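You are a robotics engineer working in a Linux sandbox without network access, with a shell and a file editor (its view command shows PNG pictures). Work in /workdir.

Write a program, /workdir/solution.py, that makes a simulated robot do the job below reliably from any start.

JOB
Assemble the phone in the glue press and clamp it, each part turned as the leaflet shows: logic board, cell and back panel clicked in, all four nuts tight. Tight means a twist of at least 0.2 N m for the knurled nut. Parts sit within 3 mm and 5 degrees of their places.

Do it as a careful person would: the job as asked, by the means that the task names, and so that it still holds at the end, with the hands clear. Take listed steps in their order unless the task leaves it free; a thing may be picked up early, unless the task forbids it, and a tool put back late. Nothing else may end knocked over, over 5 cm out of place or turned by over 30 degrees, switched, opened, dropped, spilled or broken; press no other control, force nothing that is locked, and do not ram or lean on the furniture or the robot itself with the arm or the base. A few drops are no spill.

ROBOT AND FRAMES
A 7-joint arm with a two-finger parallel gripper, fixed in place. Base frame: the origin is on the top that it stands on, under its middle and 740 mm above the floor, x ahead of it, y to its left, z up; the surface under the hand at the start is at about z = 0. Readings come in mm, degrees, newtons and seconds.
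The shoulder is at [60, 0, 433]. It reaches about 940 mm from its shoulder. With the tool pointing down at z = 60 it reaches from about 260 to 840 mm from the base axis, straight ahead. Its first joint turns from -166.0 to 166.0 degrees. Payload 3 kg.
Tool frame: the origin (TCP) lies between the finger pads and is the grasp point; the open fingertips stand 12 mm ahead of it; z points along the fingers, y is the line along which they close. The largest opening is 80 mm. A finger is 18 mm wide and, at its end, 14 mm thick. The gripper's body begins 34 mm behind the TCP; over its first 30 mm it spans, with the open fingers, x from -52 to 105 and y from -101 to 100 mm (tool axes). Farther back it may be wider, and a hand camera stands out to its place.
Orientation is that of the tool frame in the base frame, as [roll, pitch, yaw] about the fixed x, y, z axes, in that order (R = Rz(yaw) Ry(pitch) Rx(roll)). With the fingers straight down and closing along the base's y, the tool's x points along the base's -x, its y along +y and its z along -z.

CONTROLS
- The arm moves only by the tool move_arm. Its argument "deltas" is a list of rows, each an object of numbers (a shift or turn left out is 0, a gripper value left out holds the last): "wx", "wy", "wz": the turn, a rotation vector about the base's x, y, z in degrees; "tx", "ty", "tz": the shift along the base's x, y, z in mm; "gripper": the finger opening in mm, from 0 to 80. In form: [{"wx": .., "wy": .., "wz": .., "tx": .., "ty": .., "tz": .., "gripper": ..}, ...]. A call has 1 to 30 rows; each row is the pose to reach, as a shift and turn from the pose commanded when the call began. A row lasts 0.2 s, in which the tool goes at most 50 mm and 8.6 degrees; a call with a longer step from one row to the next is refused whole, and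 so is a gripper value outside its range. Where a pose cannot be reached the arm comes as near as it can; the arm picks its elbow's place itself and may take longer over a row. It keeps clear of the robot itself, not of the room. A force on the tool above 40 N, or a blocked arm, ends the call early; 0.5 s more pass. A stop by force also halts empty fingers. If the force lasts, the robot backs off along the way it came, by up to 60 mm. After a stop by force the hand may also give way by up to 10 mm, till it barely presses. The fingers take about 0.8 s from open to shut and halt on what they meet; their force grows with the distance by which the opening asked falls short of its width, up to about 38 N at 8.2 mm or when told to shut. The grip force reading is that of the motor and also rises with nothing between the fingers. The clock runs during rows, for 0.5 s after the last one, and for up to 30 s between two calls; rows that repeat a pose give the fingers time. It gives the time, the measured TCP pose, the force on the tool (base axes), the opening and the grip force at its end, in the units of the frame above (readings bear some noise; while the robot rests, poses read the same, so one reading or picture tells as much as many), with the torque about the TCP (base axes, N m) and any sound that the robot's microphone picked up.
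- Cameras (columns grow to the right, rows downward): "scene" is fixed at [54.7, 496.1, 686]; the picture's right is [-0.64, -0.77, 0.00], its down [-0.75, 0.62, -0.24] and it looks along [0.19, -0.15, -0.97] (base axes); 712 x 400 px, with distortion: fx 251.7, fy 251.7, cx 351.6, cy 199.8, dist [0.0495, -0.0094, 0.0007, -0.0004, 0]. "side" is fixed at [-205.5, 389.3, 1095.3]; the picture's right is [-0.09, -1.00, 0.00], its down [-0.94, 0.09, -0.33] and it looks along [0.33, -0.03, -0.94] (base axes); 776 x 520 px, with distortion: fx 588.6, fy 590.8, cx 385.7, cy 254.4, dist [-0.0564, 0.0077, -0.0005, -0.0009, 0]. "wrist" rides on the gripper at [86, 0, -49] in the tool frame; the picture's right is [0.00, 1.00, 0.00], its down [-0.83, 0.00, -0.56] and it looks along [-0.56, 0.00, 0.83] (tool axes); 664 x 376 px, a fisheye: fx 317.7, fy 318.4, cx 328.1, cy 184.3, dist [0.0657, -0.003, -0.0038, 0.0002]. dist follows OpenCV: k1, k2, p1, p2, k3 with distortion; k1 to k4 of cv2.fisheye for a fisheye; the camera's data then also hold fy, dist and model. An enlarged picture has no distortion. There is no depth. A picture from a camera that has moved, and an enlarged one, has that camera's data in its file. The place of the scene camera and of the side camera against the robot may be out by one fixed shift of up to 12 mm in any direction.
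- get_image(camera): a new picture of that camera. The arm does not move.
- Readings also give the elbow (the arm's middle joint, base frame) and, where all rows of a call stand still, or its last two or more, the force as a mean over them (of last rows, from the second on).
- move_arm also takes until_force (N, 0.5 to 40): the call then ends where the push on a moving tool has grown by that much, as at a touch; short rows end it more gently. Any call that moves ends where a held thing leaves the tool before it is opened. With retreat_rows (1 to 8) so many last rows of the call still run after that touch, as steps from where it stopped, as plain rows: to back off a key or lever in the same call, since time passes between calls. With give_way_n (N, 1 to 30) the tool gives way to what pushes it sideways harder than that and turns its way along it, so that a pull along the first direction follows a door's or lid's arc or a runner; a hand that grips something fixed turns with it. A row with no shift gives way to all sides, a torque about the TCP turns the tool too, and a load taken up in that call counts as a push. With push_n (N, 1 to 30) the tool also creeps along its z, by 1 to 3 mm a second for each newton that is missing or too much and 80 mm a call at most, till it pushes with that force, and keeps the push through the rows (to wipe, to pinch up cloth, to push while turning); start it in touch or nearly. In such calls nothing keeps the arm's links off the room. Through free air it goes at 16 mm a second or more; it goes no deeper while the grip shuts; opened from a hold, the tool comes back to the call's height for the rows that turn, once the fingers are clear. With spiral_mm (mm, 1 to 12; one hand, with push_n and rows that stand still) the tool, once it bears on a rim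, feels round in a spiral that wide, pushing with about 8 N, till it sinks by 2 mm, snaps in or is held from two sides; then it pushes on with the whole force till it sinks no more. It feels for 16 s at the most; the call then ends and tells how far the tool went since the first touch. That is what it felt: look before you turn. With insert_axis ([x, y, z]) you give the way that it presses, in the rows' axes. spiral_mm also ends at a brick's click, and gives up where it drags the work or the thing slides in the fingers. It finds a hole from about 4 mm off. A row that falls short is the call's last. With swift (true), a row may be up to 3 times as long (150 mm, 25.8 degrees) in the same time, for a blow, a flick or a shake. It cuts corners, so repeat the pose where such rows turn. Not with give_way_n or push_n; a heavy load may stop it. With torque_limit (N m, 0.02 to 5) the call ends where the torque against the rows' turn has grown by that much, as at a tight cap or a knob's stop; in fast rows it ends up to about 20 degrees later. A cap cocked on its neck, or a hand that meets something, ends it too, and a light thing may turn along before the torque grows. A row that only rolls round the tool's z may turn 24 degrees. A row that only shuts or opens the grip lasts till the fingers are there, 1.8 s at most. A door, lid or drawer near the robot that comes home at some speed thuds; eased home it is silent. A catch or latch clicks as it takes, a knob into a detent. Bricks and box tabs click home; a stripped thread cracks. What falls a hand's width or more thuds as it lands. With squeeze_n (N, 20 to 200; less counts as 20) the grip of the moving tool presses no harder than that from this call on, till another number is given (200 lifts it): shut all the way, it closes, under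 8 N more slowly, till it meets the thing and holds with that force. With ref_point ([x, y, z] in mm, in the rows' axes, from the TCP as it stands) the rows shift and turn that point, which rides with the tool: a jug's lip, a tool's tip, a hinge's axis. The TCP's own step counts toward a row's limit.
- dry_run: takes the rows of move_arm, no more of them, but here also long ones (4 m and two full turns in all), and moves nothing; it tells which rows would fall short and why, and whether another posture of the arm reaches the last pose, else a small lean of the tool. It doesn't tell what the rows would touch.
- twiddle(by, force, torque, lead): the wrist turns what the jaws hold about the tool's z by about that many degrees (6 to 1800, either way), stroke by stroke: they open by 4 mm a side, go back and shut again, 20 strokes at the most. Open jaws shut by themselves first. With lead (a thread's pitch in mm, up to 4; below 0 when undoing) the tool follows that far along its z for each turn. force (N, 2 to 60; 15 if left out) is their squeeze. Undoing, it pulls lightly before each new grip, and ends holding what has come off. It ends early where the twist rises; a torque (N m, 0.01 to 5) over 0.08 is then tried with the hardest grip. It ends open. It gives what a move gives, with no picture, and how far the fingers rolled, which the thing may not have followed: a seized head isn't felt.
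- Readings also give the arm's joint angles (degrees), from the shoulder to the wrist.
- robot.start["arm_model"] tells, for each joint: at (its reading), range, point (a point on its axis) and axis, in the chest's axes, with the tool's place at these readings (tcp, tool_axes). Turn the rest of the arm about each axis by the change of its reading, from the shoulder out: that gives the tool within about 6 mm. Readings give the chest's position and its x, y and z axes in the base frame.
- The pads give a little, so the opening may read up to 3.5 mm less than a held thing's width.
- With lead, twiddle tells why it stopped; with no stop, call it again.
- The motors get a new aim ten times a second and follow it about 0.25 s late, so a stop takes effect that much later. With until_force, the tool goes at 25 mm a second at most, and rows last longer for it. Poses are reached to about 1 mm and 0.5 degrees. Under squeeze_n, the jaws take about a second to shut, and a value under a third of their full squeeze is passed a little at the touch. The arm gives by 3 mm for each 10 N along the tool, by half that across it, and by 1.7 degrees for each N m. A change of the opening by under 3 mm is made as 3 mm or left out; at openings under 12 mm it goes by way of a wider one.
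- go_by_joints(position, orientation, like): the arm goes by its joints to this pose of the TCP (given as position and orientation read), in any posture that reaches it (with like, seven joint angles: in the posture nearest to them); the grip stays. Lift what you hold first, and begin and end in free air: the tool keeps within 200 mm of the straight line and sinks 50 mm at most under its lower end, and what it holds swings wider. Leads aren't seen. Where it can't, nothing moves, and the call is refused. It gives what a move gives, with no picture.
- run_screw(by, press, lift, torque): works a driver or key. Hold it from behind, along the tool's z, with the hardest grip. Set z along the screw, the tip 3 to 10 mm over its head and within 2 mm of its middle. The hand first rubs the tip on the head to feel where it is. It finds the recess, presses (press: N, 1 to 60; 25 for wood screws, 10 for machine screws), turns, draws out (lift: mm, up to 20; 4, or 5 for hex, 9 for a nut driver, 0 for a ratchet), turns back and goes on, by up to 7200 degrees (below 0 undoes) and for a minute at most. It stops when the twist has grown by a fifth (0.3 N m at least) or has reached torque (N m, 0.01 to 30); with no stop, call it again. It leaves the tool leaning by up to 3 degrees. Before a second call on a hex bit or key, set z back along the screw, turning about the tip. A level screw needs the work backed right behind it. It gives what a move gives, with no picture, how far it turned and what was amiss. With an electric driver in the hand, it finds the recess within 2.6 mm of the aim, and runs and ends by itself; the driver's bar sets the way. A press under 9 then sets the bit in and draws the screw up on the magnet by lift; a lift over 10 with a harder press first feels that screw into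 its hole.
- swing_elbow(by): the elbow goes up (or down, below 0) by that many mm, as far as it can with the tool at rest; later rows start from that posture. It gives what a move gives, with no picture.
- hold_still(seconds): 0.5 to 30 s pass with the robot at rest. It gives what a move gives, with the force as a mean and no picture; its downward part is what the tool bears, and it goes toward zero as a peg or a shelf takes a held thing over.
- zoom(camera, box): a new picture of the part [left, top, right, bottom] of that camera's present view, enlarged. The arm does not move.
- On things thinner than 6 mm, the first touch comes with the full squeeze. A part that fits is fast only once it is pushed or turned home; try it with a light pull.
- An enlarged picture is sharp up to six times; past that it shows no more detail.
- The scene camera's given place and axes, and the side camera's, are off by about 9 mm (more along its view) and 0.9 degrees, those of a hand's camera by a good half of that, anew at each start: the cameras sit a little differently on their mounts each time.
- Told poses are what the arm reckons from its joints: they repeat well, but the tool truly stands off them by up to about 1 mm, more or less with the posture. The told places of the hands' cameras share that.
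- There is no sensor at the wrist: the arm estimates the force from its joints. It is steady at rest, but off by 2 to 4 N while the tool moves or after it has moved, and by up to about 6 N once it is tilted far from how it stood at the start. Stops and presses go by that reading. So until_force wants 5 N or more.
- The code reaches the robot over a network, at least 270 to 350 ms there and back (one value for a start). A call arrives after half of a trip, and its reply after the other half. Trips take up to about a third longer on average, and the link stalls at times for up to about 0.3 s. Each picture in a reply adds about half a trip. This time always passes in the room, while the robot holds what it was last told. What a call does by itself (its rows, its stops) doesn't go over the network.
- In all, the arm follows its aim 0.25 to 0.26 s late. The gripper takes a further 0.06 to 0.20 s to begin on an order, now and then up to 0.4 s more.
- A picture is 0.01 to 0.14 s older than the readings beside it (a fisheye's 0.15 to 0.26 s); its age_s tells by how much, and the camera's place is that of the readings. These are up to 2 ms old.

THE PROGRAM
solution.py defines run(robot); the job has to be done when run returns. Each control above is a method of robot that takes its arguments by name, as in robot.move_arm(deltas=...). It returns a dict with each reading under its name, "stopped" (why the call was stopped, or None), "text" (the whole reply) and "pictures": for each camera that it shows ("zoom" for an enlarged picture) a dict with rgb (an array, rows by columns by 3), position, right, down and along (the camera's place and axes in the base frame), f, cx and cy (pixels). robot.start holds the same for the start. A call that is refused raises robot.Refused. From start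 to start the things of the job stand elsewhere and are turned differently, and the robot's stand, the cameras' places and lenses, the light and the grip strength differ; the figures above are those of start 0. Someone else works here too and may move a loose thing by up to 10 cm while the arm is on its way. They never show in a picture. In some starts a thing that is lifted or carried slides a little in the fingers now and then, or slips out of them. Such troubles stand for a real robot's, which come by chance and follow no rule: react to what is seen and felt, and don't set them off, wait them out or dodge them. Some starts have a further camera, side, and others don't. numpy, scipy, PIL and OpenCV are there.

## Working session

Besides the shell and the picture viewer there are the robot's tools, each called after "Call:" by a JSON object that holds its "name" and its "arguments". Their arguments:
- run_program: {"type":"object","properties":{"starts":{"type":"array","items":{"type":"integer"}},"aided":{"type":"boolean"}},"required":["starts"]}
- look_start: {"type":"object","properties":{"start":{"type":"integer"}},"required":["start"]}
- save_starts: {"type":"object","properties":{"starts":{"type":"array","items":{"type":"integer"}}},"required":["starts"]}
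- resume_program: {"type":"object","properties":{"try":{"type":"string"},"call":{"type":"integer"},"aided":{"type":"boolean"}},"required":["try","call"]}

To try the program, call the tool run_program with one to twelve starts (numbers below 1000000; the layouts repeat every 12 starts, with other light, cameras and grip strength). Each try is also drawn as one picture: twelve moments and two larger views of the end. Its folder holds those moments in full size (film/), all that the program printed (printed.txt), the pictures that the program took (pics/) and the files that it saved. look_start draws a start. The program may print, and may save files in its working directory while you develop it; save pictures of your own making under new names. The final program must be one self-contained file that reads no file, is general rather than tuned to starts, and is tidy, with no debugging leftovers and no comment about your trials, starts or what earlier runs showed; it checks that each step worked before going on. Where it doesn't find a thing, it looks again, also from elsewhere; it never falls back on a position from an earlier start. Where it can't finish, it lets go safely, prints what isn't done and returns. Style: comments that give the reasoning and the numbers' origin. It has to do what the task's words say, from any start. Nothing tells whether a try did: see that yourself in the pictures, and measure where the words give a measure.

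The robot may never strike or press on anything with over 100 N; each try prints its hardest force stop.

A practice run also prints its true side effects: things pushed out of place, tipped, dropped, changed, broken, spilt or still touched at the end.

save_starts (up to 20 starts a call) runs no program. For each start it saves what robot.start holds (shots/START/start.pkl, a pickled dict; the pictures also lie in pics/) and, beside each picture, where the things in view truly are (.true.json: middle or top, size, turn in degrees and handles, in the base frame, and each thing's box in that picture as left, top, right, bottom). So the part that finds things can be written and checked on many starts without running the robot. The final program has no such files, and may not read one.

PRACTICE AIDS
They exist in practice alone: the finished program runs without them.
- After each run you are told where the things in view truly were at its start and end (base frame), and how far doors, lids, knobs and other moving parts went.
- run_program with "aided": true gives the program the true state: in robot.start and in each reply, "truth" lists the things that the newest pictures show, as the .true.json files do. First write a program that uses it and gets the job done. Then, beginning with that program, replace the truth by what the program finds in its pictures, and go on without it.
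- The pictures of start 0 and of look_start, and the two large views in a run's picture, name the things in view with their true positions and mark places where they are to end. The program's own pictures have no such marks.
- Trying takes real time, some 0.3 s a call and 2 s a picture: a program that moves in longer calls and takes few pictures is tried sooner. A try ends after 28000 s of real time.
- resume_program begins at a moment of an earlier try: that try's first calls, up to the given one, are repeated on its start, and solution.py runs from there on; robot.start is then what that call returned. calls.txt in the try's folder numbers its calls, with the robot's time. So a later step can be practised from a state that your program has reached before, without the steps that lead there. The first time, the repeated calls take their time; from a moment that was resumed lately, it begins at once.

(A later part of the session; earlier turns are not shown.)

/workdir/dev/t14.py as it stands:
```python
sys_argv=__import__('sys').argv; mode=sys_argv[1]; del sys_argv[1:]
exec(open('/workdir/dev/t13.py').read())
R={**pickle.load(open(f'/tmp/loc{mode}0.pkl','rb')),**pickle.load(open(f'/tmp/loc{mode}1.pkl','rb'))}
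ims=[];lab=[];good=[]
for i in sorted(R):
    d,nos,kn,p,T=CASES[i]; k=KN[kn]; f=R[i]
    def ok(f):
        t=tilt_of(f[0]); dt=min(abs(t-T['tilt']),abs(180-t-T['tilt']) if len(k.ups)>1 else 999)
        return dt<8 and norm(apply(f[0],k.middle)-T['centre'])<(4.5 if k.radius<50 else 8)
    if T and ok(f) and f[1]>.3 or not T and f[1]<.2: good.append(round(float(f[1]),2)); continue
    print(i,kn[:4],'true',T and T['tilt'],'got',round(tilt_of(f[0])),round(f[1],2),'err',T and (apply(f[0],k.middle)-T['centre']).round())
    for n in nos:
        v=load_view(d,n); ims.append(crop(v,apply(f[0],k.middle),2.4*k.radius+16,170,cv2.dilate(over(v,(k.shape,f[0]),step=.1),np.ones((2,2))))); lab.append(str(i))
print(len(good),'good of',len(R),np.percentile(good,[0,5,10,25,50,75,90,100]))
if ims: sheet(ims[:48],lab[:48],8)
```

View /workdir/v/a.png

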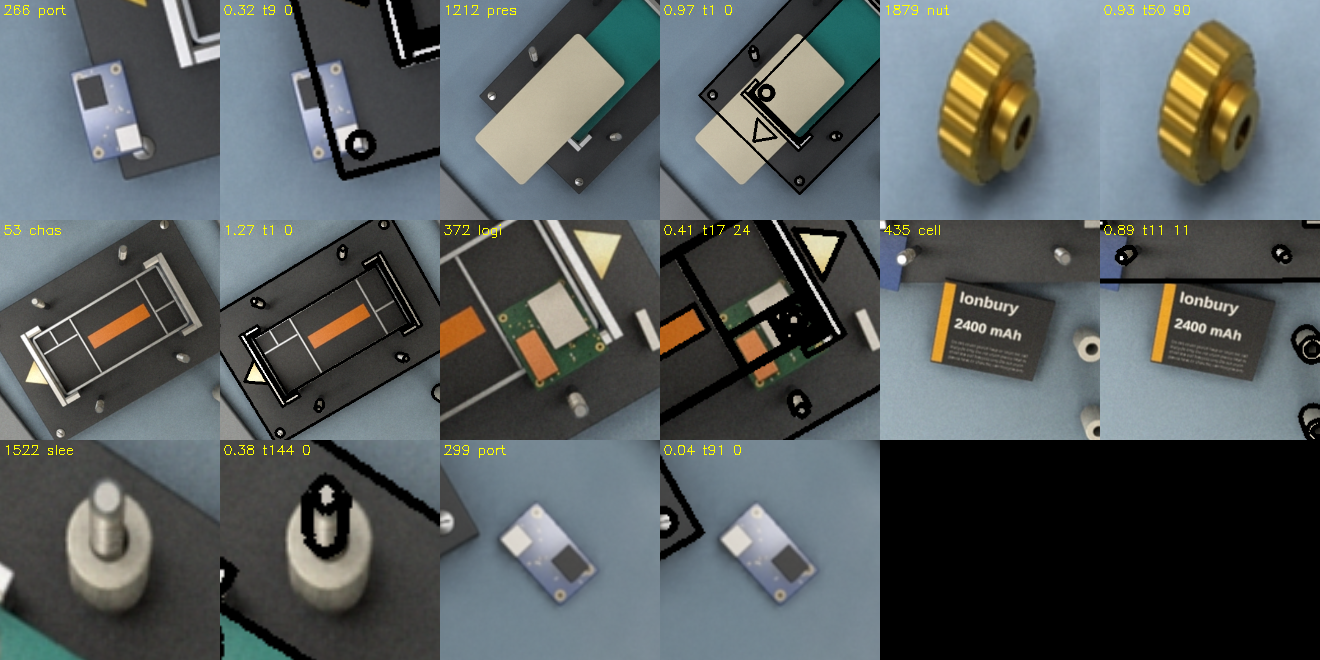

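```bash
cd /workdir; grep -h 'way_to_tip\|DROPPED\|seek found\|way_to_take -> cost\|release' runs/026_start13/log.txt | awk '$1>=487 && $1<=1100' | cut -c1-150 | uniq -f2 | grep -B1 -A2 'way_to_tip' | grep -v '^--' | head -56; awk '$1>=965 && $1<=1010' runs/026_start13/log.txt | cut -c1-150 | tail -22
```

```text
 493   1147  way_to_take -> cost 25.2 lean 30 drop 0.0 q [  52   52    0  106   -3   52 -183] w 17.10 [  0.  -0. -11.   0. -30. -90.] 
 504   1180   way_to_tip -> cost 48.1 lean 56 drop 2.8 q [54 68  0 76 -5 91 -4] 93.86 
 507   1194   release [ 0.01 -2.81 -0.18 -0.    0.   -0.  ]
 513   1203 seek found [352.66 358.08  10.84] 172.79 TRUE [353 358   2] t180 y-33
 517   1222  way_to_take -> cost 25.1 lean 29 drop 0.0 q [  52   49    0  114   -4   47 -183] w 17.10 [  0.  -0. -11.   0. -30. -90.] 
 528   1254   way_to_tip -> cost 48.1 lean 56 drop 2.6 q [37 61  1 93 31 77 17] 94.00 
 531   1268   release [-0.01 -2.57 -0.18  0.    0.   -0.  ]
 537   1277 seek found [352.87 370.86   7.84] 175.35 TRUE [353 372   2] t180 y94
 544   1303  way_to_take -> cost 25.0 lean 29 drop 0.0 q [  46   48    1  116   28   42 -163] w 17.10 [ -0.   0. -11.   0. -30.  90.] 
 555   1332   way_to_tip -> cost 48.2 lean 56 drop 2.6 q [ 68  57  -2 102 -44  68 -18] 94.12 
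 558   1345   release [-0.    2.57 -0.19  0.    0.    0.  ]
 564   1354 seek found [373.17 360.17   5.53] 168.95 TRUE [373 360   2] t180 y25
 568   1363  way_to_take -> cost 25.2 lean 30 drop 0.0 q [  45   50    1  111   14   48 -171] w 30.30 [ -0.  -1. -11.   0. -30. 180.] 
 579   1395   way_to_tip -> cost 50.7 lean 52 drop 3.8 q [ 33  50   4 122  88  49  11] 98.15 
 582   1411   release [-3.71 -0.   -0.53  0.    0.    0.  ]
 588   1420 seek found [357.13 381.74  24.47] 161.93 TRUE [358 384   2] t180 y118
 592   1437  way_to_take -> cost 25.2 lean 30 drop 0.0 q [  49   51    1  109   13   49 -170] w 17.10 [  0.  -0. -11.   0. -30. -90.] 
 603   1470   way_to_tip -> cost 48.3 lean 56 drop 2.6 q [ 71  52  -3 117 -73  56 -14] 94.12 
 606   1483   release [-0.   -2.57 -0.18  0.    0.    0.  ]
 612   1492 seek found [372.66 367.32   7.23] 173.69 TRUE [374 367   2] t180 y53
 634   1551  way_to_take -> cost 24.0 lean 34 drop 0.0 q [ 25  67  11  92   9 -11 -25] w 37.30 [  1.  -1.  15. 180.  35.   0.] 
 646   1575  way_to_tip -> cost 45.5 lean 56 drop 2.8 q [54 68  0 76 -5 91 -4] 88.72 
 649   1587  release [ 2.81  0.   -0.06  0.    0.   -0.  ]
 655   1596 ## DROPPED logic board from [361. 374.  16.] press [-138. -244.    2.] TRUE [371.0, 389.0, 2.0] t 180 y 60.00 655
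 674   1647  way_to_take -> cost 25.2 lean 30 drop 0.0 q [  44   48    2  118   53   35 -154] w 32.80 [ -1.   0. -11.   0. -30.  90.] 
 685   1675   way_to_tip -> cost 47.1 lean 60 drop 4.9 q [54 72  0 71 -5 97 -4] 90.18 
 688   1686   release [ 0.01  4.92 -0.02 -0.    0.    0.  ]
 694   1696 seek found [352.87 360.19   7.47] 173.18 TRUE [353 360   2] t180 y-27
 698   1709  way_to_take -> cost 25.2 lean 30 drop 0.0 q [  53   49    0  113   -7   47 -185] w 32.80 [  1.  -0. -11.  -0. -30. -90.] 
 711   1741   way_to_tip -> cost 47.2 lean 60 drop 4.9 q [37 64  1 89 31 82 17] 90.27 
 714   1756   release [-0.01 -4.92 -0.01  0.    0.   -0.  ]
 720   1765 seek found [343.46 372.52   6.25] 167.24 TRUE [343 373   2] t180 y93
 724   1779  way_to_take -> cost 25.1 lean 30 drop 0.0 q [  47   47    1  117   30   41 -162] w 32.80 [ -1.   0. -11.   0. -30.  90.] 
 735   1808   way_to_tip -> cost 46.9 lean 60 drop 4.9 q [ 69  59  -2 100 -44  73 -18] 89.82 
 738   1822   release [ 0.01  4.92  0.01 -0.    0.    0.  ]
 744   1830 seek found [368.36 358.5   19.41] 157.67 TRUE [370 358   2] t180 y28
 756   1857  way_to_take -> cost 25.3 lean 30 drop 0.0 q [  46   50    1  111   12   48 -172] w 37.30 [  0.   1. -11.  -0. -30.   0.] 
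 769   1891   way_to_tip -> cost 47.7 lean 56 drop 1.4 q [54 68  0 76 -5 91 -4] 94.23 
 772   1906   release [ 1.4  -0.01 -0.1   0.    0.   -0.  ]
 778   1915 seek found [353.08 363.27   8.18] 169.34 TRUE [353 363   2] t180 y-122
 782   1927  way_to_take -> cost 25.3 lean 30 drop 0.0 q [  52   49    0  112   -4   48 -183] w 37.30 [ -0.  -1. -11.   0. -30. 180.] 
 795   1962   way_to_tip -> cost 48.1 lean 56 drop 2.3 q [37 61  1 92 31 77 17] 94.20 
 798   1976   release [-2.34  0.   -0.18 -0.    0.    0.  ]
 802   1983  way_to_take -> cost 24.0 lean 35 drop 0.0 q [ 31  76   7  69  23   0 -34] w 52.80 [  1.  -1.  17. 180.  35.   0.] 
 918   2316  way_to_take -> cost 24.3 lean 35 drop 0.0 q [ 21  79   8  61  35   8 -55] w 58.00 [  1.  -1.  13. 180.  35.   0.] 
 947   2367  way_to_tip -> cost 30.5 lean 84 drop 0.0 q [-82  69   0  86   9 109   4] 60.90 
 951   2379  release [-0.  0.  0. -0.  0.  0.]
 957   2388 ## DROPPED back panel from [ 150. -350.   53.] press [544. 127.   1.] TRUE [152.0, -356.0, 1.0] t 180 y -91.00 957
 963   2400  way_to_take -> cost 25.1 lean 30 drop 0.0 q [ -78   42    1  132   11   36 -177] w 58.00 [ -0.  -1. -14.   0. -30. 180.] 
 986   2454   way_to_tip -> cost 32.2 lean 88 drop 3.0 q [-85  67   0  95   5 107   2] 62.00 
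 989   2466   release [-2.69 -0.    1.44  0.    0.    0.  ]
 995   2475 seek found [ 110.07 -312.44    0.3 ] 0.19 TRUE [ 110 -312    1] t0 y-92
1053   2583  way_to_take -> cost 25.8 lean 35 drop 0.0 q [ -41   36    4  147   99   33 -183] w 57.00 [ 55.  -1.  18. 180.  35.   0.] 
1081   2641  way_to_tip -> cost 28.6 lean 88 drop 0.0 q [29 81  3 58 82 90 42] 56.79 
1094   2670  way_to_take -> cost 0.0 lean 0 drop 0.0 q [-19  38   0 155   0 -13 -64] w 57.00 [  0.  -1.  15. 180.   0.   0.] 
1099   2687  release [ 0. -0.  0.  0.  0. -0.]
 966   2409  measure -> True [961, 963, 966] [ 152.19 -356.02    1.74  179.89   -0.3    89.53] sup[0.94, 0.93, 0.91]/8 sure 0.93 TRUE [ 152 -356    1]
 969   2417  settle -> False [-0.22  0.22 -0.03] [-0.   -0.15 -0.09] 
 972   2423  grasp -> gap 56.70 58.00 35.90 
 972   2423 put
 972   2423  way_to_put -> NONE 
 972   2423 set_aside
 972   2423  tip_over
 986   2454   way_to_tip -> cost 32.2 lean 88 drop 3.0 q [-85  67   0  95   5 107   2] 62.00 
 989   2466   release [-2.69 -0.    1.44  0.    0.    0.  ]
 991   2470 trouble: it has to be taken another way
 995   2475 take_stock -> [995] [('back', 110, -312, 0, -92, 0)] sup[0.46, 0.46, 0.53]/12 sure 0.99 
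 995   2475 seek found [ 110.07 -312.44    0.3 ] 0.19 TRUE [ 110 -312    1] t0 y-92
 995   2475 take back panel
 995   2475  way_to_take -> cost 13.5 lean 0 drop 0.0 q [ -81   43    0  156    0  -19 -169] w 58.00 [  0.  -1.  13. 180.   0.   0.] 
 999   2485  measure -> True [997, 999] [ 109.9  -312.92    0.26    0.27    0.17  -91.6 ] sup[0.82, 0.92, 0.92]/8 sure 0.91 TRUE [ 110 -312    1] t0 y
 999   2485  way_to_take -> cost 2.6 lean 0 drop 0.0 q [ -82   43    0  156    0  -19 -170] w 58.00 [  0.  -1.  12. 180.   0.   0.] 
1003   2496  measure -> True [997, 999, 1003] [ 109.84 -312.91    0.36    0.29    0.31  -91.61] sup[0.82, 0.91, 0.91]/8 sure 0.90 TRUE [ 110 -312    1
1008   2508  . move_arm  along as the tool got  [ 108.7 -313.2   12.7] [0.3 0.2 1.7] gap 64.80
```

```bash
cd /workdir; wc -l src/*.py; cat src/f_find.py
```

```text
    70 src/a_geom.py
   234 src/b_shape.py
    78 src/c_fit.py
   156 src/d_things.py
   131 src/e_arm.py
   199 src/f_find.py
   127 src/f_stray.py
   184 src/g_room.py
   140 src/h_pilot.py
   268 src/i_plan.py
   222 src/j_scout.py
   330 src/k_hands.py
    87 src/l_job.py
  2226 total
# ----------------------------------------------------------------------------
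# Searching a picture for a kind of thing.
# ----------------------------------------------------------------------------


def chroma(rgb):
    """Colours as complex numbers: the angle is the hue, the size the saturation."""
    r, g, b = np.moveaxis(np.asarray(rgb, np.float32), -1, 0)
    return (r - (g + b) / 2 + 0.866j * (g - b)) / (r + g + b + 40)


def likeness(seen, colour):
    """How well chromas fit a paint, 0 to 1. Glare pales a colour, and a cast shifts it by up to 0.05."""
    want = complex(chroma(colour))
    if abs(want) < 0.01:
        return np.exp(-np.abs(seen / 0.12) ** 2)
    turned = seen * abs(want) / want
    pale = np.maximum(0.55 * abs(want) - turned.real, 0) / (0.03 + 0.12 * abs(want))
    loud = np.maximum(turned.real - 2 * abs(want), 0) / 0.05
    return np.exp(-pale ** 2 - loud ** 2 - (turned.imag / (0.05 + 0.3 * np.abs(turned.real))) ** 2)


def patch_points(outline):
    low, high = outline.min(0), outline.max(0)
    return np.stack(np.meshgrid(*np.linspace(low, high, 6).T), -1).reshape(-1, 2)


def paint_match(kind, place, views, screen):
    """How well the pictures show the thing's colours where it is thought to be."""
    facing = [unit(apply(inv(place), view.eye) - kind.middle)[2] for view in views]
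    patches, worth = [(at_height(patch_points(outline), kind.top - 0.5), colour) for outline, colour in kind.paint], 1
    if max(facing) > 0.3:
        views = [view for view, share in zip(views, facing) if share > 0.3]
    else:
        # Its top is turned away. A plain underside says less than a top of several colours.
        worth = 1 if all(colour == kind.under for _, colour in patches) else 0.7
        patches = [((kind.skin - kind.middle) * 0.6 + kind.middle, kind.under)]
    marks = []
    for points, colour in patches:
        points, seen = apply(place, points), []
        for view in views:
            if (shown := view.shows(points, screen)).sum() > 8:
                rgb = sample(view.rgb, view.project(points[shown]))
                # A light paint reads 95 or more; the chassis's floor and the plate's foam some 50 or less.
                light = np.clip((rgb.mean(1) - 50) / 35, 0, 1) if colour in (BEIGE, SILVER) else 1
                seen.append((likeness(chroma(rgb), colour) * light).mean())
        if seen:
            marks.append(min(seen) if colour == GREY else max(seen))        # glare can make any one view grey
    return worth * float(np.exp(np.log(np.array(marks) + 0.05).mean()) / 1.05) if marks else 0.5


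def edge_field(tones):
    """Per pixel, the edge's doubled direction as a complex number whose size nears 1 for a clear edge."""
    gx, gy = (cv2.Sobel(tones, cv2.CV_32F, *order) / 8 for order in ((1, 0), (0, 1)))
    strength = (gx * gx + gy * gy).sum(2) + 0.02 ** 2
    field = np.dstack([(gx * gx - gy * gy).sum(2) / strength, 2 * (gx * gy).sum(2) / strength])
    return cv2.GaussianBlur(field, (0, 0), 0.7).view(np.complex64)[..., 0]


def from_above(view, middle, extent, height, cell):
    """The picture redrawn on a level square: the pixels' places, their tones, and which of them it shows."""
    ticks = np.arange(-extent / 2, extent / 2, cell)
    grid = np.dstack(np.meshgrid(middle[0] + ticks, middle[1] + ticks, [height]))
    uv = view.project(grid)
    blur = round(max(0.6, 0.5 * cell * view.scale(np.r_[middle[:2], height])), 1)
    return grid, cv2.GaussianBlur(sample(view.tones(blur), uv), (0, 0), 0.5), view.inside(uv)


def peaks(score, apart, most, least):
    score = score.copy()
    for _ in range(most):
        row, column = np.unravel_index(score.argmax(), score.shape)
        if score[row, column] < least:
            return
        yield float(score[row, column]), (row, column)
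        cv2.circle(score, (int(column), int(row)), int(apart), 0, -1)


def search(kind, view, middle, extent, level, most=4):
    """Scores and poses of likely upright things at about that level, in a square round the middle.

    The picture is redrawn in the plane of the thing's top, and where it has the thing's main
    colour it is matched with the thing's edges at every turn.
    """
    cell = np.clip(kind.radius / 20, 0.7, 4)        # mm to a pixel: each thing is drawn at about one size
    half = int(kind.radius / cell) + 2
    grid, tones, shown = from_above(view, middle, extent, level + kind.top, cell)
    outline, colour = kind.paint[0]
    coloured = cv2.GaussianBlur(np.float32(likeness(chroma(np.exp(tones) - 40), colour) * shown), (0, 0), 0.8)
    coloured = cv2.dilate(coloured, np.ones((2 * int(norm(outline.mean(0)) / cell) + 3,) * 2, np.uint8))
    rows, columns = np.nonzero(coloured > 0.3)
    if not len(rows):
        return []
    crop = np.s_[max(rows.min() - half, 0):rows.max() + half, max(columns.min() - half, 0):columns.max() + half]
    grid, coloured, field = grid[crop], coloured[crop], edge_field(tones[crop]) * shown[crop]
    padded = [fft.next_fast_len(n + half) for n in field.shape]
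    spectrum = fft.fft2(field, padded)
    points, along = kind.shape.seen(UP * 1e5, cell / 2)
    near = np.abs(points[:, 2] - kind.top) < (5.5 if kind is CHASSIS else 3)
    edges, along = points[near] @ (1, 1j, 0) / cell, along[near] @ (1, 1j, 0)
    normals = -along ** 2 / (np.abs(along) + 1e-9) / np.abs(along).sum()
    best, best_yaw = np.zeros(field.shape), np.zeros(field.shape)
    for yaw in np.arange(0, kind.period or 1, min(10, 130 / half)):     # the rim moves by 2.3 pixels a step
        turn = np.exp(1j * np.radians(yaw))
        kernel = np.zeros(padded, np.complex64)
        np.add.at(kernel, (np.rint((edges * turn).imag).astype(int), np.rint((edges * turn).real).astype(int)),
                  normals * turn ** 2)
        score = fft.ifft2(spectrum * fft.fft2(kernel).conj()).real[:len(best), :best.shape[1]]
        best_yaw[score > best] = yaw
        best = np.maximum(best, score)
    return [(score, pose(*grid[at][:2], level, best_yaw[at]))
            for score, at in peaks(best * coloured, 0.6 * min(kind.size[:2]) / cell, most, 0.15)]


def find_leaflet(view, press):
    """The leaflet's pose, by its four edges, and how clear the faintest of them is. It faces the press's +y side."""
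    field = edge_field(view.tones(2.5)).view(np.float32).reshape(*view.rgb.shape[:2], 2)
    share = np.linspace(-0.45, 0.45, 16)[:, None]
    middles = np.array([(0, 0, 0), (0, 0, 306), (-210, 0, 153), (210, 0, 153)], float)[:, None]
    along = np.array([(420, 0, 0), (420, 0, 0), (0, 0, 306), (0, 0, 306)], float)[:, None]
    shifts = np.dstack(np.meshgrid(np.arange(-160, 160, 4), np.arange(120, 300, 4), [0])).reshape(-1, 1, 1, 3)
    best = (0, None)
    for yaw in np.arange(-25, 25.1, 1.5):
        leaning = pose(yaw=yaw) @ SHEET
        points = apply(press, apply(leaning, middles + share * along) + shifts)
        uv, n = view.normals(points, unit(along) @ (press @ leaning)[:3, :3].T)
        seen = sample(field, uv)
        edges = ((seen[..., 0] * (n[..., 0] ** 2 - n[..., 1] ** 2) + 2 * seen[..., 1] * n[..., 0] * n[..., 1])
                 * view.inside(uv)).mean(2)
        score = edges.mean(1) + edges.min(1)
        k = score.argmax()
        best = max(best, (score[k] / 2, press @ pose(*shifts[k, 0, 0], yaw)), key=lambda b: b[0])
    return best


def find_press(view, middle, extent):
    """The press's pose, either way round, and the share of its edges that the picture bears out."""
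    found = [fit(PRESS.shape, place, [view], (5, 5, 8, 0.5, 0.5, 1.5), enough=0.9, tries=12)
             for score, place in search(PRESS, view, middle, extent, 0, 2) if score > 0.25]
    return surest(found + [(None, 0.0)])


def surest(found):
    return max(found, key=lambda f: f[1])


def judge(kind, guess, views, screen, spread, tries):
    """The pose that the edges give, and how sure that is by edges and colours, 0 to 1."""
    place, support = fit(kind.shape, guess, views, spread, screen, 0.8, tries)
    return place, support * paint_match(kind, place, views, screen) ** 0.5


def upright(kind, place):
    return pose(*(apply(place, kind.middle) - kind.middle), yaw_of(place))


def examine(kind, guess, views, screen, enough=0.7):
    """The pose of a thing near the guess and how sure that is. Short of enough, it may be tipped."""
    level, loose = (3, 3, 5, 1, 1, 4), (3, 3, 4, 10, 10, 5)
    best = judge(kind, upright(kind, guess), views, screen, level, 4)
    if kind.period == 360:
        best = surest([best, judge(kind, upright(kind, best[0]) @ pose(yaw=180), views, screen, level, 4)])
    if 0.12 < best[1] < enough or tilt_of(guess) > 5:
        starts = [guess] + [kind.turned(upright(kind, best[0]), pose(yaw=yaw)[:3, 0] * tip)
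                            for tip in ((15,) if kind.period else (22, 48)) for yaw in range(0, 360, 45)]
        tipped = surest(judge(kind, start, views, screen, loose, 1) for start in starts)
        tipped = surest([tipped, judge(kind, tipped[0], views, screen, loose, 5)])
        if tipped[1] > best[1] + 0.08:
            return tipped
    return best


def showing(views, point, screen):
    return [view for view in views if view.shows(point[None], screen, 10)[0]]


def sightings(kind, views, screen, doubt):
    """The likeliest places of the things of a kind as they are laid out. doubt(place) lowers the score of a place."""
    level = RAIL_TOP if kind.period else TRAY_TOP / 2
    hits = [(place, score * doubt(place)) for view in views
            for score, place in search(kind, view, *view.field(), level, kind.count + 3)
            if showing([view], apply(place, kind.middle), screen)]
    found = []
    for guess, score in sorted(hits, key=lambda hit: -hit[1]):
        if score < 0.2 or len(found) == kind.count + 4 or sum(sure > 0.6 for _, sure in found) == kind.count:
            break
        middle = apply(guess, kind.middle)
        if all(norm((middle - apply(place, kind.middle))[:2]) > 0.6 * min(kind.size[:2]) for place, _ in found):
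            enough = 0.55 if len(found) < kind.count else 0
            place, sure = examine(kind, guess, showing(views, middle, screen), screen, enough)
            found.append((place, sure * score ** 0.5))
    return [place for place, sure in sorted(found, key=lambda f: -f[1])[:kind.count] if sure > 0.25]


def is_bare(view, spot, radius):
    """Whether the picture shows no edge within the radius."""
    grid, tones, _ = from_above(view, spot, 2 * radius, 0, 2)
    within = np.linalg.norm(grid - spot, axis=2) < radius
    return view.shows(grid[within]).all() and np.abs(edge_field(tones))[within].max() < 0.3
```

```bash
cd /workdir; cat src/f_stray.py; cat src/j_scout.py
```

```text
# ----------------------------------------------------------------------------
# Searching for a thing that has fallen or been moved. It may lie any way up, among the others.
# ----------------------------------------------------------------------------


def unexplained(view, known):
    """A mask of the picture without the fingers and without the edges of the known things."""
    mask = np.ones(view.rgb.shape[:2], np.float32)
    points = known.seen(view.eye, 0.5)[0]
    points = points[view.inside(view.project(points))]
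    for point, uv in zip(points, np.rint(view.project(points)).astype(int).tolist()):
        cv2.circle(mask, uv, int(0.3 * view.scale(point) + 2), 0, -1)
    for corners in view.hand.corners:
        cv2.fillConvexPoly(mask, cv2.convexHull(np.rint(view.project(corners)).astype(np.int32)), 0)
    return mask


def grain(kind):
    """The mm to a pixel at which a thing is searched for: it is then some 20 pixels across."""
    return np.sqrt(kind.size[:2].prod()) / 20


def attitudes(kind):
    """Turns for every way a thing can lie, less those that look alike, in sets that span 90 degrees of yaw."""
    tips = [twist(turn=pose(yaw=side)[:3, 0] * tip) for tip in np.arange(0, 180 / len(kind.ups) + 1, 22.5)
            for side in np.arange(0, kind.period or 1, 360 / max(1, 4 * round(4 * np.sin(np.radians(tip)))))]
    steps = round(0.4 * norm(kind.size) / grain(kind))        # its ends move by 2 pixels a step
    yaws = np.array([pose(yaw=90 * k / steps) for k in range(4 * steps)])
    return (yaws @ np.array(tips)[:, None])[..., :3, :3].reshape(-1, steps, 3, 3)


def sketches(kind, turns, middle, eye, step):
    """The thing's edges at each turn: points, directions and weights. An outline shows more surely than an inner edge."""
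    e = np.array(kind.shape.edges)
    counts = (np.linalg.norm(e[:, 3:6] - e[:, :3], axis=1) / step).astype(int) + 1
    k = np.repeat(np.arange(len(e)), counts)
    points, along = kind.shape.spots(k, np.concatenate([(np.arange(n) + 0.5) / n for n in counts]))
    to_eye = ((eye - middle) @ turns + kind.middle)[:, None] - points
    first, second = ((to_eye * e[k, i:i + 3]).sum(-1) > 0 for i in (6, 9))
    turns = turns.transpose(0, 2, 1)
    return middle + (points - kind.middle) @ turns, along @ turns, (first ^ second) + (first & second) * (1 - e[k, 12]) / 2


class Matcher:
    """Matches a kind of thing with the part of a picture that lies within `reach` mm of a point."""

    def __init__(self, kind, view, mask, middle, reach):
        self.kind, self.view, self.middle = kind, view, middle
        self.pixel, self.centre = grain(kind) * view.scale(middle), view.project(middle)
        self.size = fft.next_fast_len(int((2.2 * reach + 1.2 * norm(kind.size)) / grain(kind)))
        ticks = (np.arange(self.size) - self.size // 2) * self.pixel
        self.uv = self.centre + np.dstack(np.meshgrid(ticks, ticks))
        tones = sample(view.tones(round(max(0.6, 0.5 * self.pixel), 1)), self.uv)
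        # Its outline has its own colour beside it.
        own = cv2.dilate(np.float32(likeness(chroma(np.exp(tones) - 40), kind.under)), np.ones((5, 5), np.uint8))
        free = sample(cv2.blur(mask, (int(self.pixel) + 1,) * 2), self.uv) * view.inside(self.uv)
        self.spectrum = fft.fft2(edge_field(tones) * free * (0.3 + 0.7 * own))

    def pixels(self, points):
        """Rows and columns, from the middle."""
        return np.moveaxis(np.rint((self.view.project(points) - self.centre) / self.pixel).astype(int), -1, 0)[::-1]

    def scores(self, turns):
        """For each turn, a map of how much edge the thing explains there. An edge under 0.3 counts against it."""
        points, along, weights = sketches(self.kind, turns, self.middle, self.view.eye, 0.7 * grain(self.kind))
        (rows, columns), normals = self.pixels(points), self.view.normals(points, along)[1] @ (1, 1j)
        kernels = np.zeros((len(turns), self.size, self.size), np.complex64)
        for weight in (0.5, 1):         # edges that fall on one pixel count once
            i, j = np.nonzero(weights == weight)
            kernels[i, rows[i, j], columns[i, j]] = weight * normals[i, j] ** 2
        length = np.abs(kernels).sum((1, 2), keepdims=True)
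        return fft.ifft2(self.spectrum * fft.fft2(kernels).conj()).real - 0.3 * length


def suspects(kind, view, known, level):
    """Scores and points, at about that level, where a wide picture may show the thing."""
    middle, extent = view.field()
    matcher = Matcher(kind, view, unexplained(view, known), np.r_[middle, level], 0.42 * extent)
    best = np.zeros((matcher.size,) * 2, np.float32)
    for turns in attitudes(kind):
        best = np.maximum(best, matcher.scores(turns).max(0))
    return [(score, view.meet(matcher.uv[at], level)) for score, at in peaks(best, 14, 8, 8)]


def merit(kind, place, views, masks, screen):
    """How well the pictures bear out a pose by edges that nothing known explains, and by colours. About 1 at best."""
    hiding, step, gain = Shape().add(screen, edges=False).add(kind.shape, place, False), grain(kind) / 3, 0
    for view, mask in zip(views, masks):
        points, along, weights = (a[0] for a in sketches(kind, place[None, :3, :3], apply(place, kind.middle), view.eye, step))
        weights = weights * view.shows(points, hiding, 6) * np.linalg.norm(np.cross(along, unit(view.eye - points)), axis=1)
        uv, reach = view.project(points), max(2.5, 0.5 * view.scale(place[:3, 3]))
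        found, _, clear = view.find_edges(points, along, reach)
        hits = np.minimum(1, 2 * clear) * np.exp(-(np.linalg.norm(found - uv, axis=1) / (0.7 * reach)) ** 4)
        # By chance some four in ten find an edge.
        gain += weights @ np.where(sample(mask, uv) > 0.5, hits - 0.4, -0.05) * step / 0.6
    # It can't lie inside another thing, but it may have knocked one a little aside.
    points = apply(place, kind.skin * 0.8 + kind.middle * 0.2)
    sunk = (np.minimum(screen.distance(points), points[:, 2]) < -1).mean()
    return gain / len(views) / (2 * kind.size[:2].sum()) * paint_match(kind, place, views, screen) / (1 + (6 * sunk) ** 2)


def locate(kind, middle, reach, views, screen, known):
    """The pose of a thing whose middle is within reach of a point, from close pictures, and its merit."""
    ticks = np.arange(-reach, reach, grain(kind))
    spots = middle + np.stack(np.meshgrid(ticks, ticks, ticks), -1).reshape(-1, 3)
    spots = spots[(spots[:, 2] > 0) & (np.linalg.norm(spots - middle, axis=1) < reach)]
    masks = [unexplained(view, known) for view in views]
    matchers = [Matcher(kind, view, mask, middle, reach) for view, mask in zip(views, masks)]
    lookups = [(matcher, *(matcher.pixels(spots) + matcher.size // 2) % matcher.size) for matcher in matchers]
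    guesses = []
    for turns in attitudes(kind):
        scores = sum(matcher.scores(turns)[:, rows, columns] for matcher, rows, columns in lookups)
        i, j = np.unravel_index(scores.argmax(), scores.shape)
        place = np.eye(4)
        place[:3, :3], place[:3, 3] = turns[i], spots[j] - turns[i] @ kind.middle
        guesses.append((place, scores[i, j]))

    def weigh(guess):
        place = fit(kind.shape, guess, views, (grain(kind) + 1,) * 3 + (8, 8, 8), screen, 0.85, 2)[0]
        return place, merit(kind, place, views, masks, screen)

    best = surest(weigh(guess) for guess, _ in sorted(guesses, key=lambda guess: -guess[1])[:20])
    # Turned over, its body has the same outline.
    body = kind.shape.boxes[0].mean(0)
    for _ in range(2):
        best = surest([best] + [weigh(best[0] @ twist(body, 180 * axis) @ twist(-body)) for axis in np.eye(3)])
    return best
# ----------------------------------------------------------------------------
# Finding out where everything is.
# ----------------------------------------------------------------------------


class Scout:
    def __init__(self, pilot):
        self.pilot, self.arm, self.room = pilot, pilot.arm, pilot.room
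        self.mirages = []       # things that a close look did not bear out
        self.last_seen = None   # where a missing thing was
        self.overview = []      # the newest pictures of the whole table

    def press_from_above(self, spots):
        """A picture of the press and its pose in it, looked for round each spot in turn."""
        for spot in spots:
            if not self.pilot.go_to_see(spot, 440):
                continue
            for _, guess in search(PRESS, self.pilot.look(spot, 560), spot, 560, 0, 2):
                view = self.pilot.look(guess[:3, 3], 320)
                place, support = find_press(view, guess[:3, 3], 320)
                if support > 0.45:
                    # The arrow is the only light patch on the dark base.
                    ends = [apply(place, at_height(patch_points(rect(5, 8, x)), BASE_TOP)) for x in (-77, 77)]
                    light = [sample(view.rgb, view.project(end)).mean() for end in ends]
                    return view, place @ pose(yaw=180 * (light[1] > light[0]))
        raise Trouble("the press was not found")

    def leaflet_from_above(self):
        """A picture of the leaflet and its pose. It is the one tall thing on the table."""
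        press = self.room.press
        for x in (0, 100, -100):
            middle = apply(press, (x, 270, 135))
            if self.pilot.go_to_see(middle, 440, 15, cost=lambda tool: (inv(press) @ tool @ MOUNT)[1, 3] / 100):
                view = self.pilot.look(middle, 700)
                score, place = find_leaflet(view, press)
                if score > 0.4:
                    return view, place
        raise Trouble("the leaflet was not found")

    def calibrate_camera(self):
        """Look at the press from four sides: where it seems to move, the camera is off on its mount."""
        views, places, tried = [], [], []

        def sameness(tool):
            return max((tool[:2, 0] @ other[:2, 0] for other in tried), default=0) * 6

        for distance, slant in ((260, 15), (200, 15), (220, 30), (200, 15)) * 2:
            middle = apply(self.room.press, (0, 0, 20))
            if len(views) < 4 and self.pilot.go_to_see(middle, distance, slant, (0,), sameness):
                tried.append(self.arm.tcp)
                view = self.pilot.look(middle, 230)
                place, support = find_press(view, middle, 260)
                if support > 0.78:
                    views.append(view)
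                    places.append(place @ pose(yaw=180 * (place[:2, 0] @ self.room.press[:2, 0] < 0)))
                    self.arm.fix, press, _ = calibrate(views, places)
                    self.room.set_press(pose(*press[:3, 3], yaw_of(press)))
        if len(views) < 2:
            raise Trouble("the wrist camera does not show the press clearly")

    def survey(self, pictures):
        """Find the press, the leaflet and all the parts. The start's pictures only tell where to look first."""
        hints = sorted((hit for picture in pictures for hit in search(PRESS, View(picture), (300, 0), 1800, 0, 2)),
                       key=lambda hit: -hit[0])
        view, press = self.press_from_above([place[:3, 3] for _, place in hints[:3]] + [
            apply(pose(yaw=yaw), (450, 0, 0)) for yaw in (0, 40, -40, 80, -80, 120, -120)])
        self.arm.fix, press, _ = calibrate([view], [press])
        self.room.set_press(pose(*press[:2, 3], 0, yaw_of(press)))
        view, leaflet = self.leaflet_from_above()
        self.room.set_leaflet(leaflet, 20)
        self.calibrate_camera()
        self.scan(0)
        view.camera = view.told @ self.arm.fix
        leaflet, support = fit(LEAFLET, leaflet, [view] + self.overview, (6, 6, 0.5, 0.2, 0.2, 1.5), self.room.stand)
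        self.room.set_leaflet(leaflet, 4 if support > 0.6 else 10)
        self.take_stock(self.overview, KINDS)

    def scan(self, attempt):
        """Pictures of the table, which is 1300 x 830 mm with the press near its middle; each attempt from elsewhere."""
        columns = (-400, -200, 0, 200, 400) if attempt % 2 == 0 else (-500, -300, -100, 100, 300, 500)
        rows = (190, -80) if attempt % 2 == 0 else (260, 30, -200)
        self.overview = []
        for k, x in enumerate(columns):
            for y in rows[::(-1) ** k]:
                spot = apply(self.room.press, (x, y, 10))
                if self.pilot.go_to_see(spot, 330, 15 * min(attempt, 2), (15, 30)):
                    self.overview.append(self.pilot.look(spot, 430))

    def take_stock(self, views, kinds, stray=False):
        """Note the things of these kinds that are missing and that the views show."""
        room = self.room
        for kind in kinds:
            others = Shape().add(PRESS.solid, room.press, False)
            for thing in room.things:
                others.add(thing.kind.solid, thing.place, False)

            def doubt(place):
                middle = apply(place, kind.middle)
                known, refuted = (sum(norm((middle - thing.middle)[:2]) < 0.6 * min(kind.size[:2])
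                                      for thing in things if thing.kind is kind) for things in (room.things, self.mirages))
                on_another = others.heights(middle[None])[0] > 0
                return 0 if known else 0.6 ** refuted * (0.9 if stray else 0.6) ** on_another

            wanted = kind.count - len(room.of(kind))
            levels = (TRAY_TOP, GUIDE_TOP) if stray else (RAIL_TOP if kind.period else TRAY_TOP / 2,)
            for place in sightings(kind, views, room.walls(), wanted, doubt, levels, stray) if wanted else ():
                if tilt_of(place) < 60:
                    # Of the turns that look alike, take the one that is laid out as it is to be built in.
                    off = yaw_of(place) - yaw_of(room.press)
                    place = place @ pose(yaw=wrap(off, kind.period or 1) - off)
                room.things.append(Thing(kind, place, stray))

    def miss(self, thing):
        self.room.things.remove(thing)
        self.last_seen = thing.middle

    def seek(self, kind):
        """Find a missing thing: first round the place where it was, from two sides, then on the whole table."""
        count, near, self.last_seen = len(self.room.of(kind)), self.last_seen, None
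        for distance, slant in ((300, 0), (330, 30)) if near is not None else ():
            spot = np.r_[near[:2], 10]
            if self.pilot.go_to_see(spot, distance, slant):
                self.take_stock([self.pilot.look(spot, 330)], [kind], True)
                if len(self.room.of(kind)) > count:
                    return
        for attempt in range(3):
            self.scan(attempt)
            self.take_stock(self.overview, [kind], True)
            if len(self.room.of(kind)) > count:
                return
        raise Trouble(f"no {kind.name} was found")

    def close_views(self, thing, distance, field):
        """Pictures of the thing along two lines of sight, with little turning of the hand."""
        views = []

        def cost(tool):
            sight = unit((tool @ MOUNT)[:3, 3] - thing.middle)
            return (norm(turn_between(tool, self.arm.tcp)) / 20
                    + 4 * any(unit(view.eye - thing.middle) @ sight > 0.93 for view in views))

        for slant in (15, 30):
            if self.pilot.go_to_see(thing.middle, distance, slant, cost=cost):
                views.append(self.pilot.look(thing.middle, field))
        return views

    def measure(self, thing, views):
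        """Update a loose thing's pose from close pictures. False if they, or the newest, do not show it."""
        kind, screen = thing.kind, self.room.screen(thing)
        newest, views = views[-1:], showing(views, apply(thing.place, UP * kind.top), screen)
        if not views:
            return False
        place, sure = (examine_stray(kind, thing.place, views, screen) if thing.stray else
                       examine(kind, thing.place, views, screen, 0.7 if kind.period else 0.83))
        flat = kind.levelled(place)
        if norm(turn_between(flat, place)) < 3:
            # It lies flat, so at one of the known levels.
            levels = np.r_[self.room.press[2, 3] + np.array([0, TRAY_TOP, RAIL_TOP]), screen.heights(apply(flat, kind.skin))]
            rises = levels - kind.lowest(flat)
            own = np.abs(flat[2, :3])
            flat = judge(kind, shifted(flat, UP * rises[np.abs(rises).argmin()]), views, screen,
                         np.r_[2 - 1.6 * own, 0.3 + 1.7 * own], 4)
            place, sure = flat if flat[1] > sure - 0.08 else (place, sure)
        if sure < 0.45 or fit(kind.shape, place, newest, (0.3,) * 6, screen, tries=1)[1] < 0.35:
            return False
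        thing.place = place if kind.period else place @ pose(yaw=yaw_of(inv(place) @ thing.place))
        return True

    def measure_press(self, views, inside):
        """Update the press's pose from close pictures, with `inside` by the chassis in it. False if unclear."""
        room = self.room
        chassis = room.of(CHASSIS)[0] if inside else None
        shape, seat = (CHASSIS.shape, chassis.seat) if inside else (PRESS.shape, np.eye(4))
        place, support = fit(shape, room.press @ seat, views, (1, 1, 0.5, 0.1, 0.1, 0.4),
                             room.screen(chassis or PRESS), 0.7, 4)
        if support > 0.45:
            room.set_press(pose(*(place @ inv(seat))[:3, 3], yaw_of(place)))
        return support > 0.45

    def find_press_again(self):
        _, place = self.press_from_above([self.room.press[:3, 3]])
        self.room.set_press(pose(*place[:2, 3], self.room.press[2, 3], yaw_of(place)))

    def measure_hold(self):
        """Update how the held thing sits in the fingers."""
        pilot, kind = self.pilot, self.pilot.held.kind
        grip = self.arm.tcp @ twist((0, 0, TIP - 2))
        place = self.arm.tcp @ pilot.hold
        shape = Shape().add(kind.shape, inv(grip) @ place)
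        view = self.arm.look(apply(place, kind.middle), 2.4 * kind.radius + 16)
        best = fit(shape, grip, [view], (0.5, 1, 0.25, 1, 1, 1.5), None, 0.7, 3)
        if best[1] < 0.7:
            # It has slid: the pads leave it free only to shift in their plane and to pivot.
            slid = fit(shape, grip, [view], (4, 0.5, 3, 1, 12, 1.5), None, 0.75, 24)
            best = slid if slid[1] > best[1] + 0.08 else best
        if best[1] > 0.35:
            hold = inv(self.arm.tcp) @ best[0] @ inv(grip) @ place
            pilot.hold = hold if kind.period else hold @ pose(yaw=yaw_of(inv(hold) @ pilot.hold))
        return best[1] > 0.35

    def tie_heights(self, rise):
        """The fingertips found the press that much higher than the pictures did: so is the camera, then."""
        self.arm.fix = twist(MOUNT[2, :3] * -rise) @ self.arm.fix
        self.room.set_press(shifted(self.room.press, UP * rise))

    def bare_spots(self, thing):
        """Spots on the table with room for the thing and the hand, which a new picture shows to be bare."""
        room, radius = self.room, thing.kind.radius + 8
        spots = np.dstack(np.meshgrid(np.arange(-540, 541, 30), np.arange(-270, 361, 30), [0])).reshape(-1, 3)
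        spots = apply(room.press, spots)
        reach = np.linalg.norm(spots[:, :2] - room.chain.shoulder[:2], axis=1)
        space = np.minimum(room.screen(thing).distance(spots + 10 * UP, 200) - radius - 20,
                           room.walls().distance(spots + 70 * UP, 200) - radius - 70)
        costs = np.abs(reach - 480) / 100 - np.minimum(space, 60) / 30
        left = [k for k in np.argsort(costs) if space[k] > 0 and 280 < reach[k] < 740]
        while left:
            middle = spots[left[0]]
            near = [k for k in left if norm(spots[k] - middle) < 100]
            left = [k for k in left if k not in near]
            if self.pilot.go_to_see(middle, 330):
                view = self.pilot.look(middle, 200 + 2 * radius)
                yield from [spots[k] for k in near if is_bare(view, spots[k], radius)][:6:2]
```

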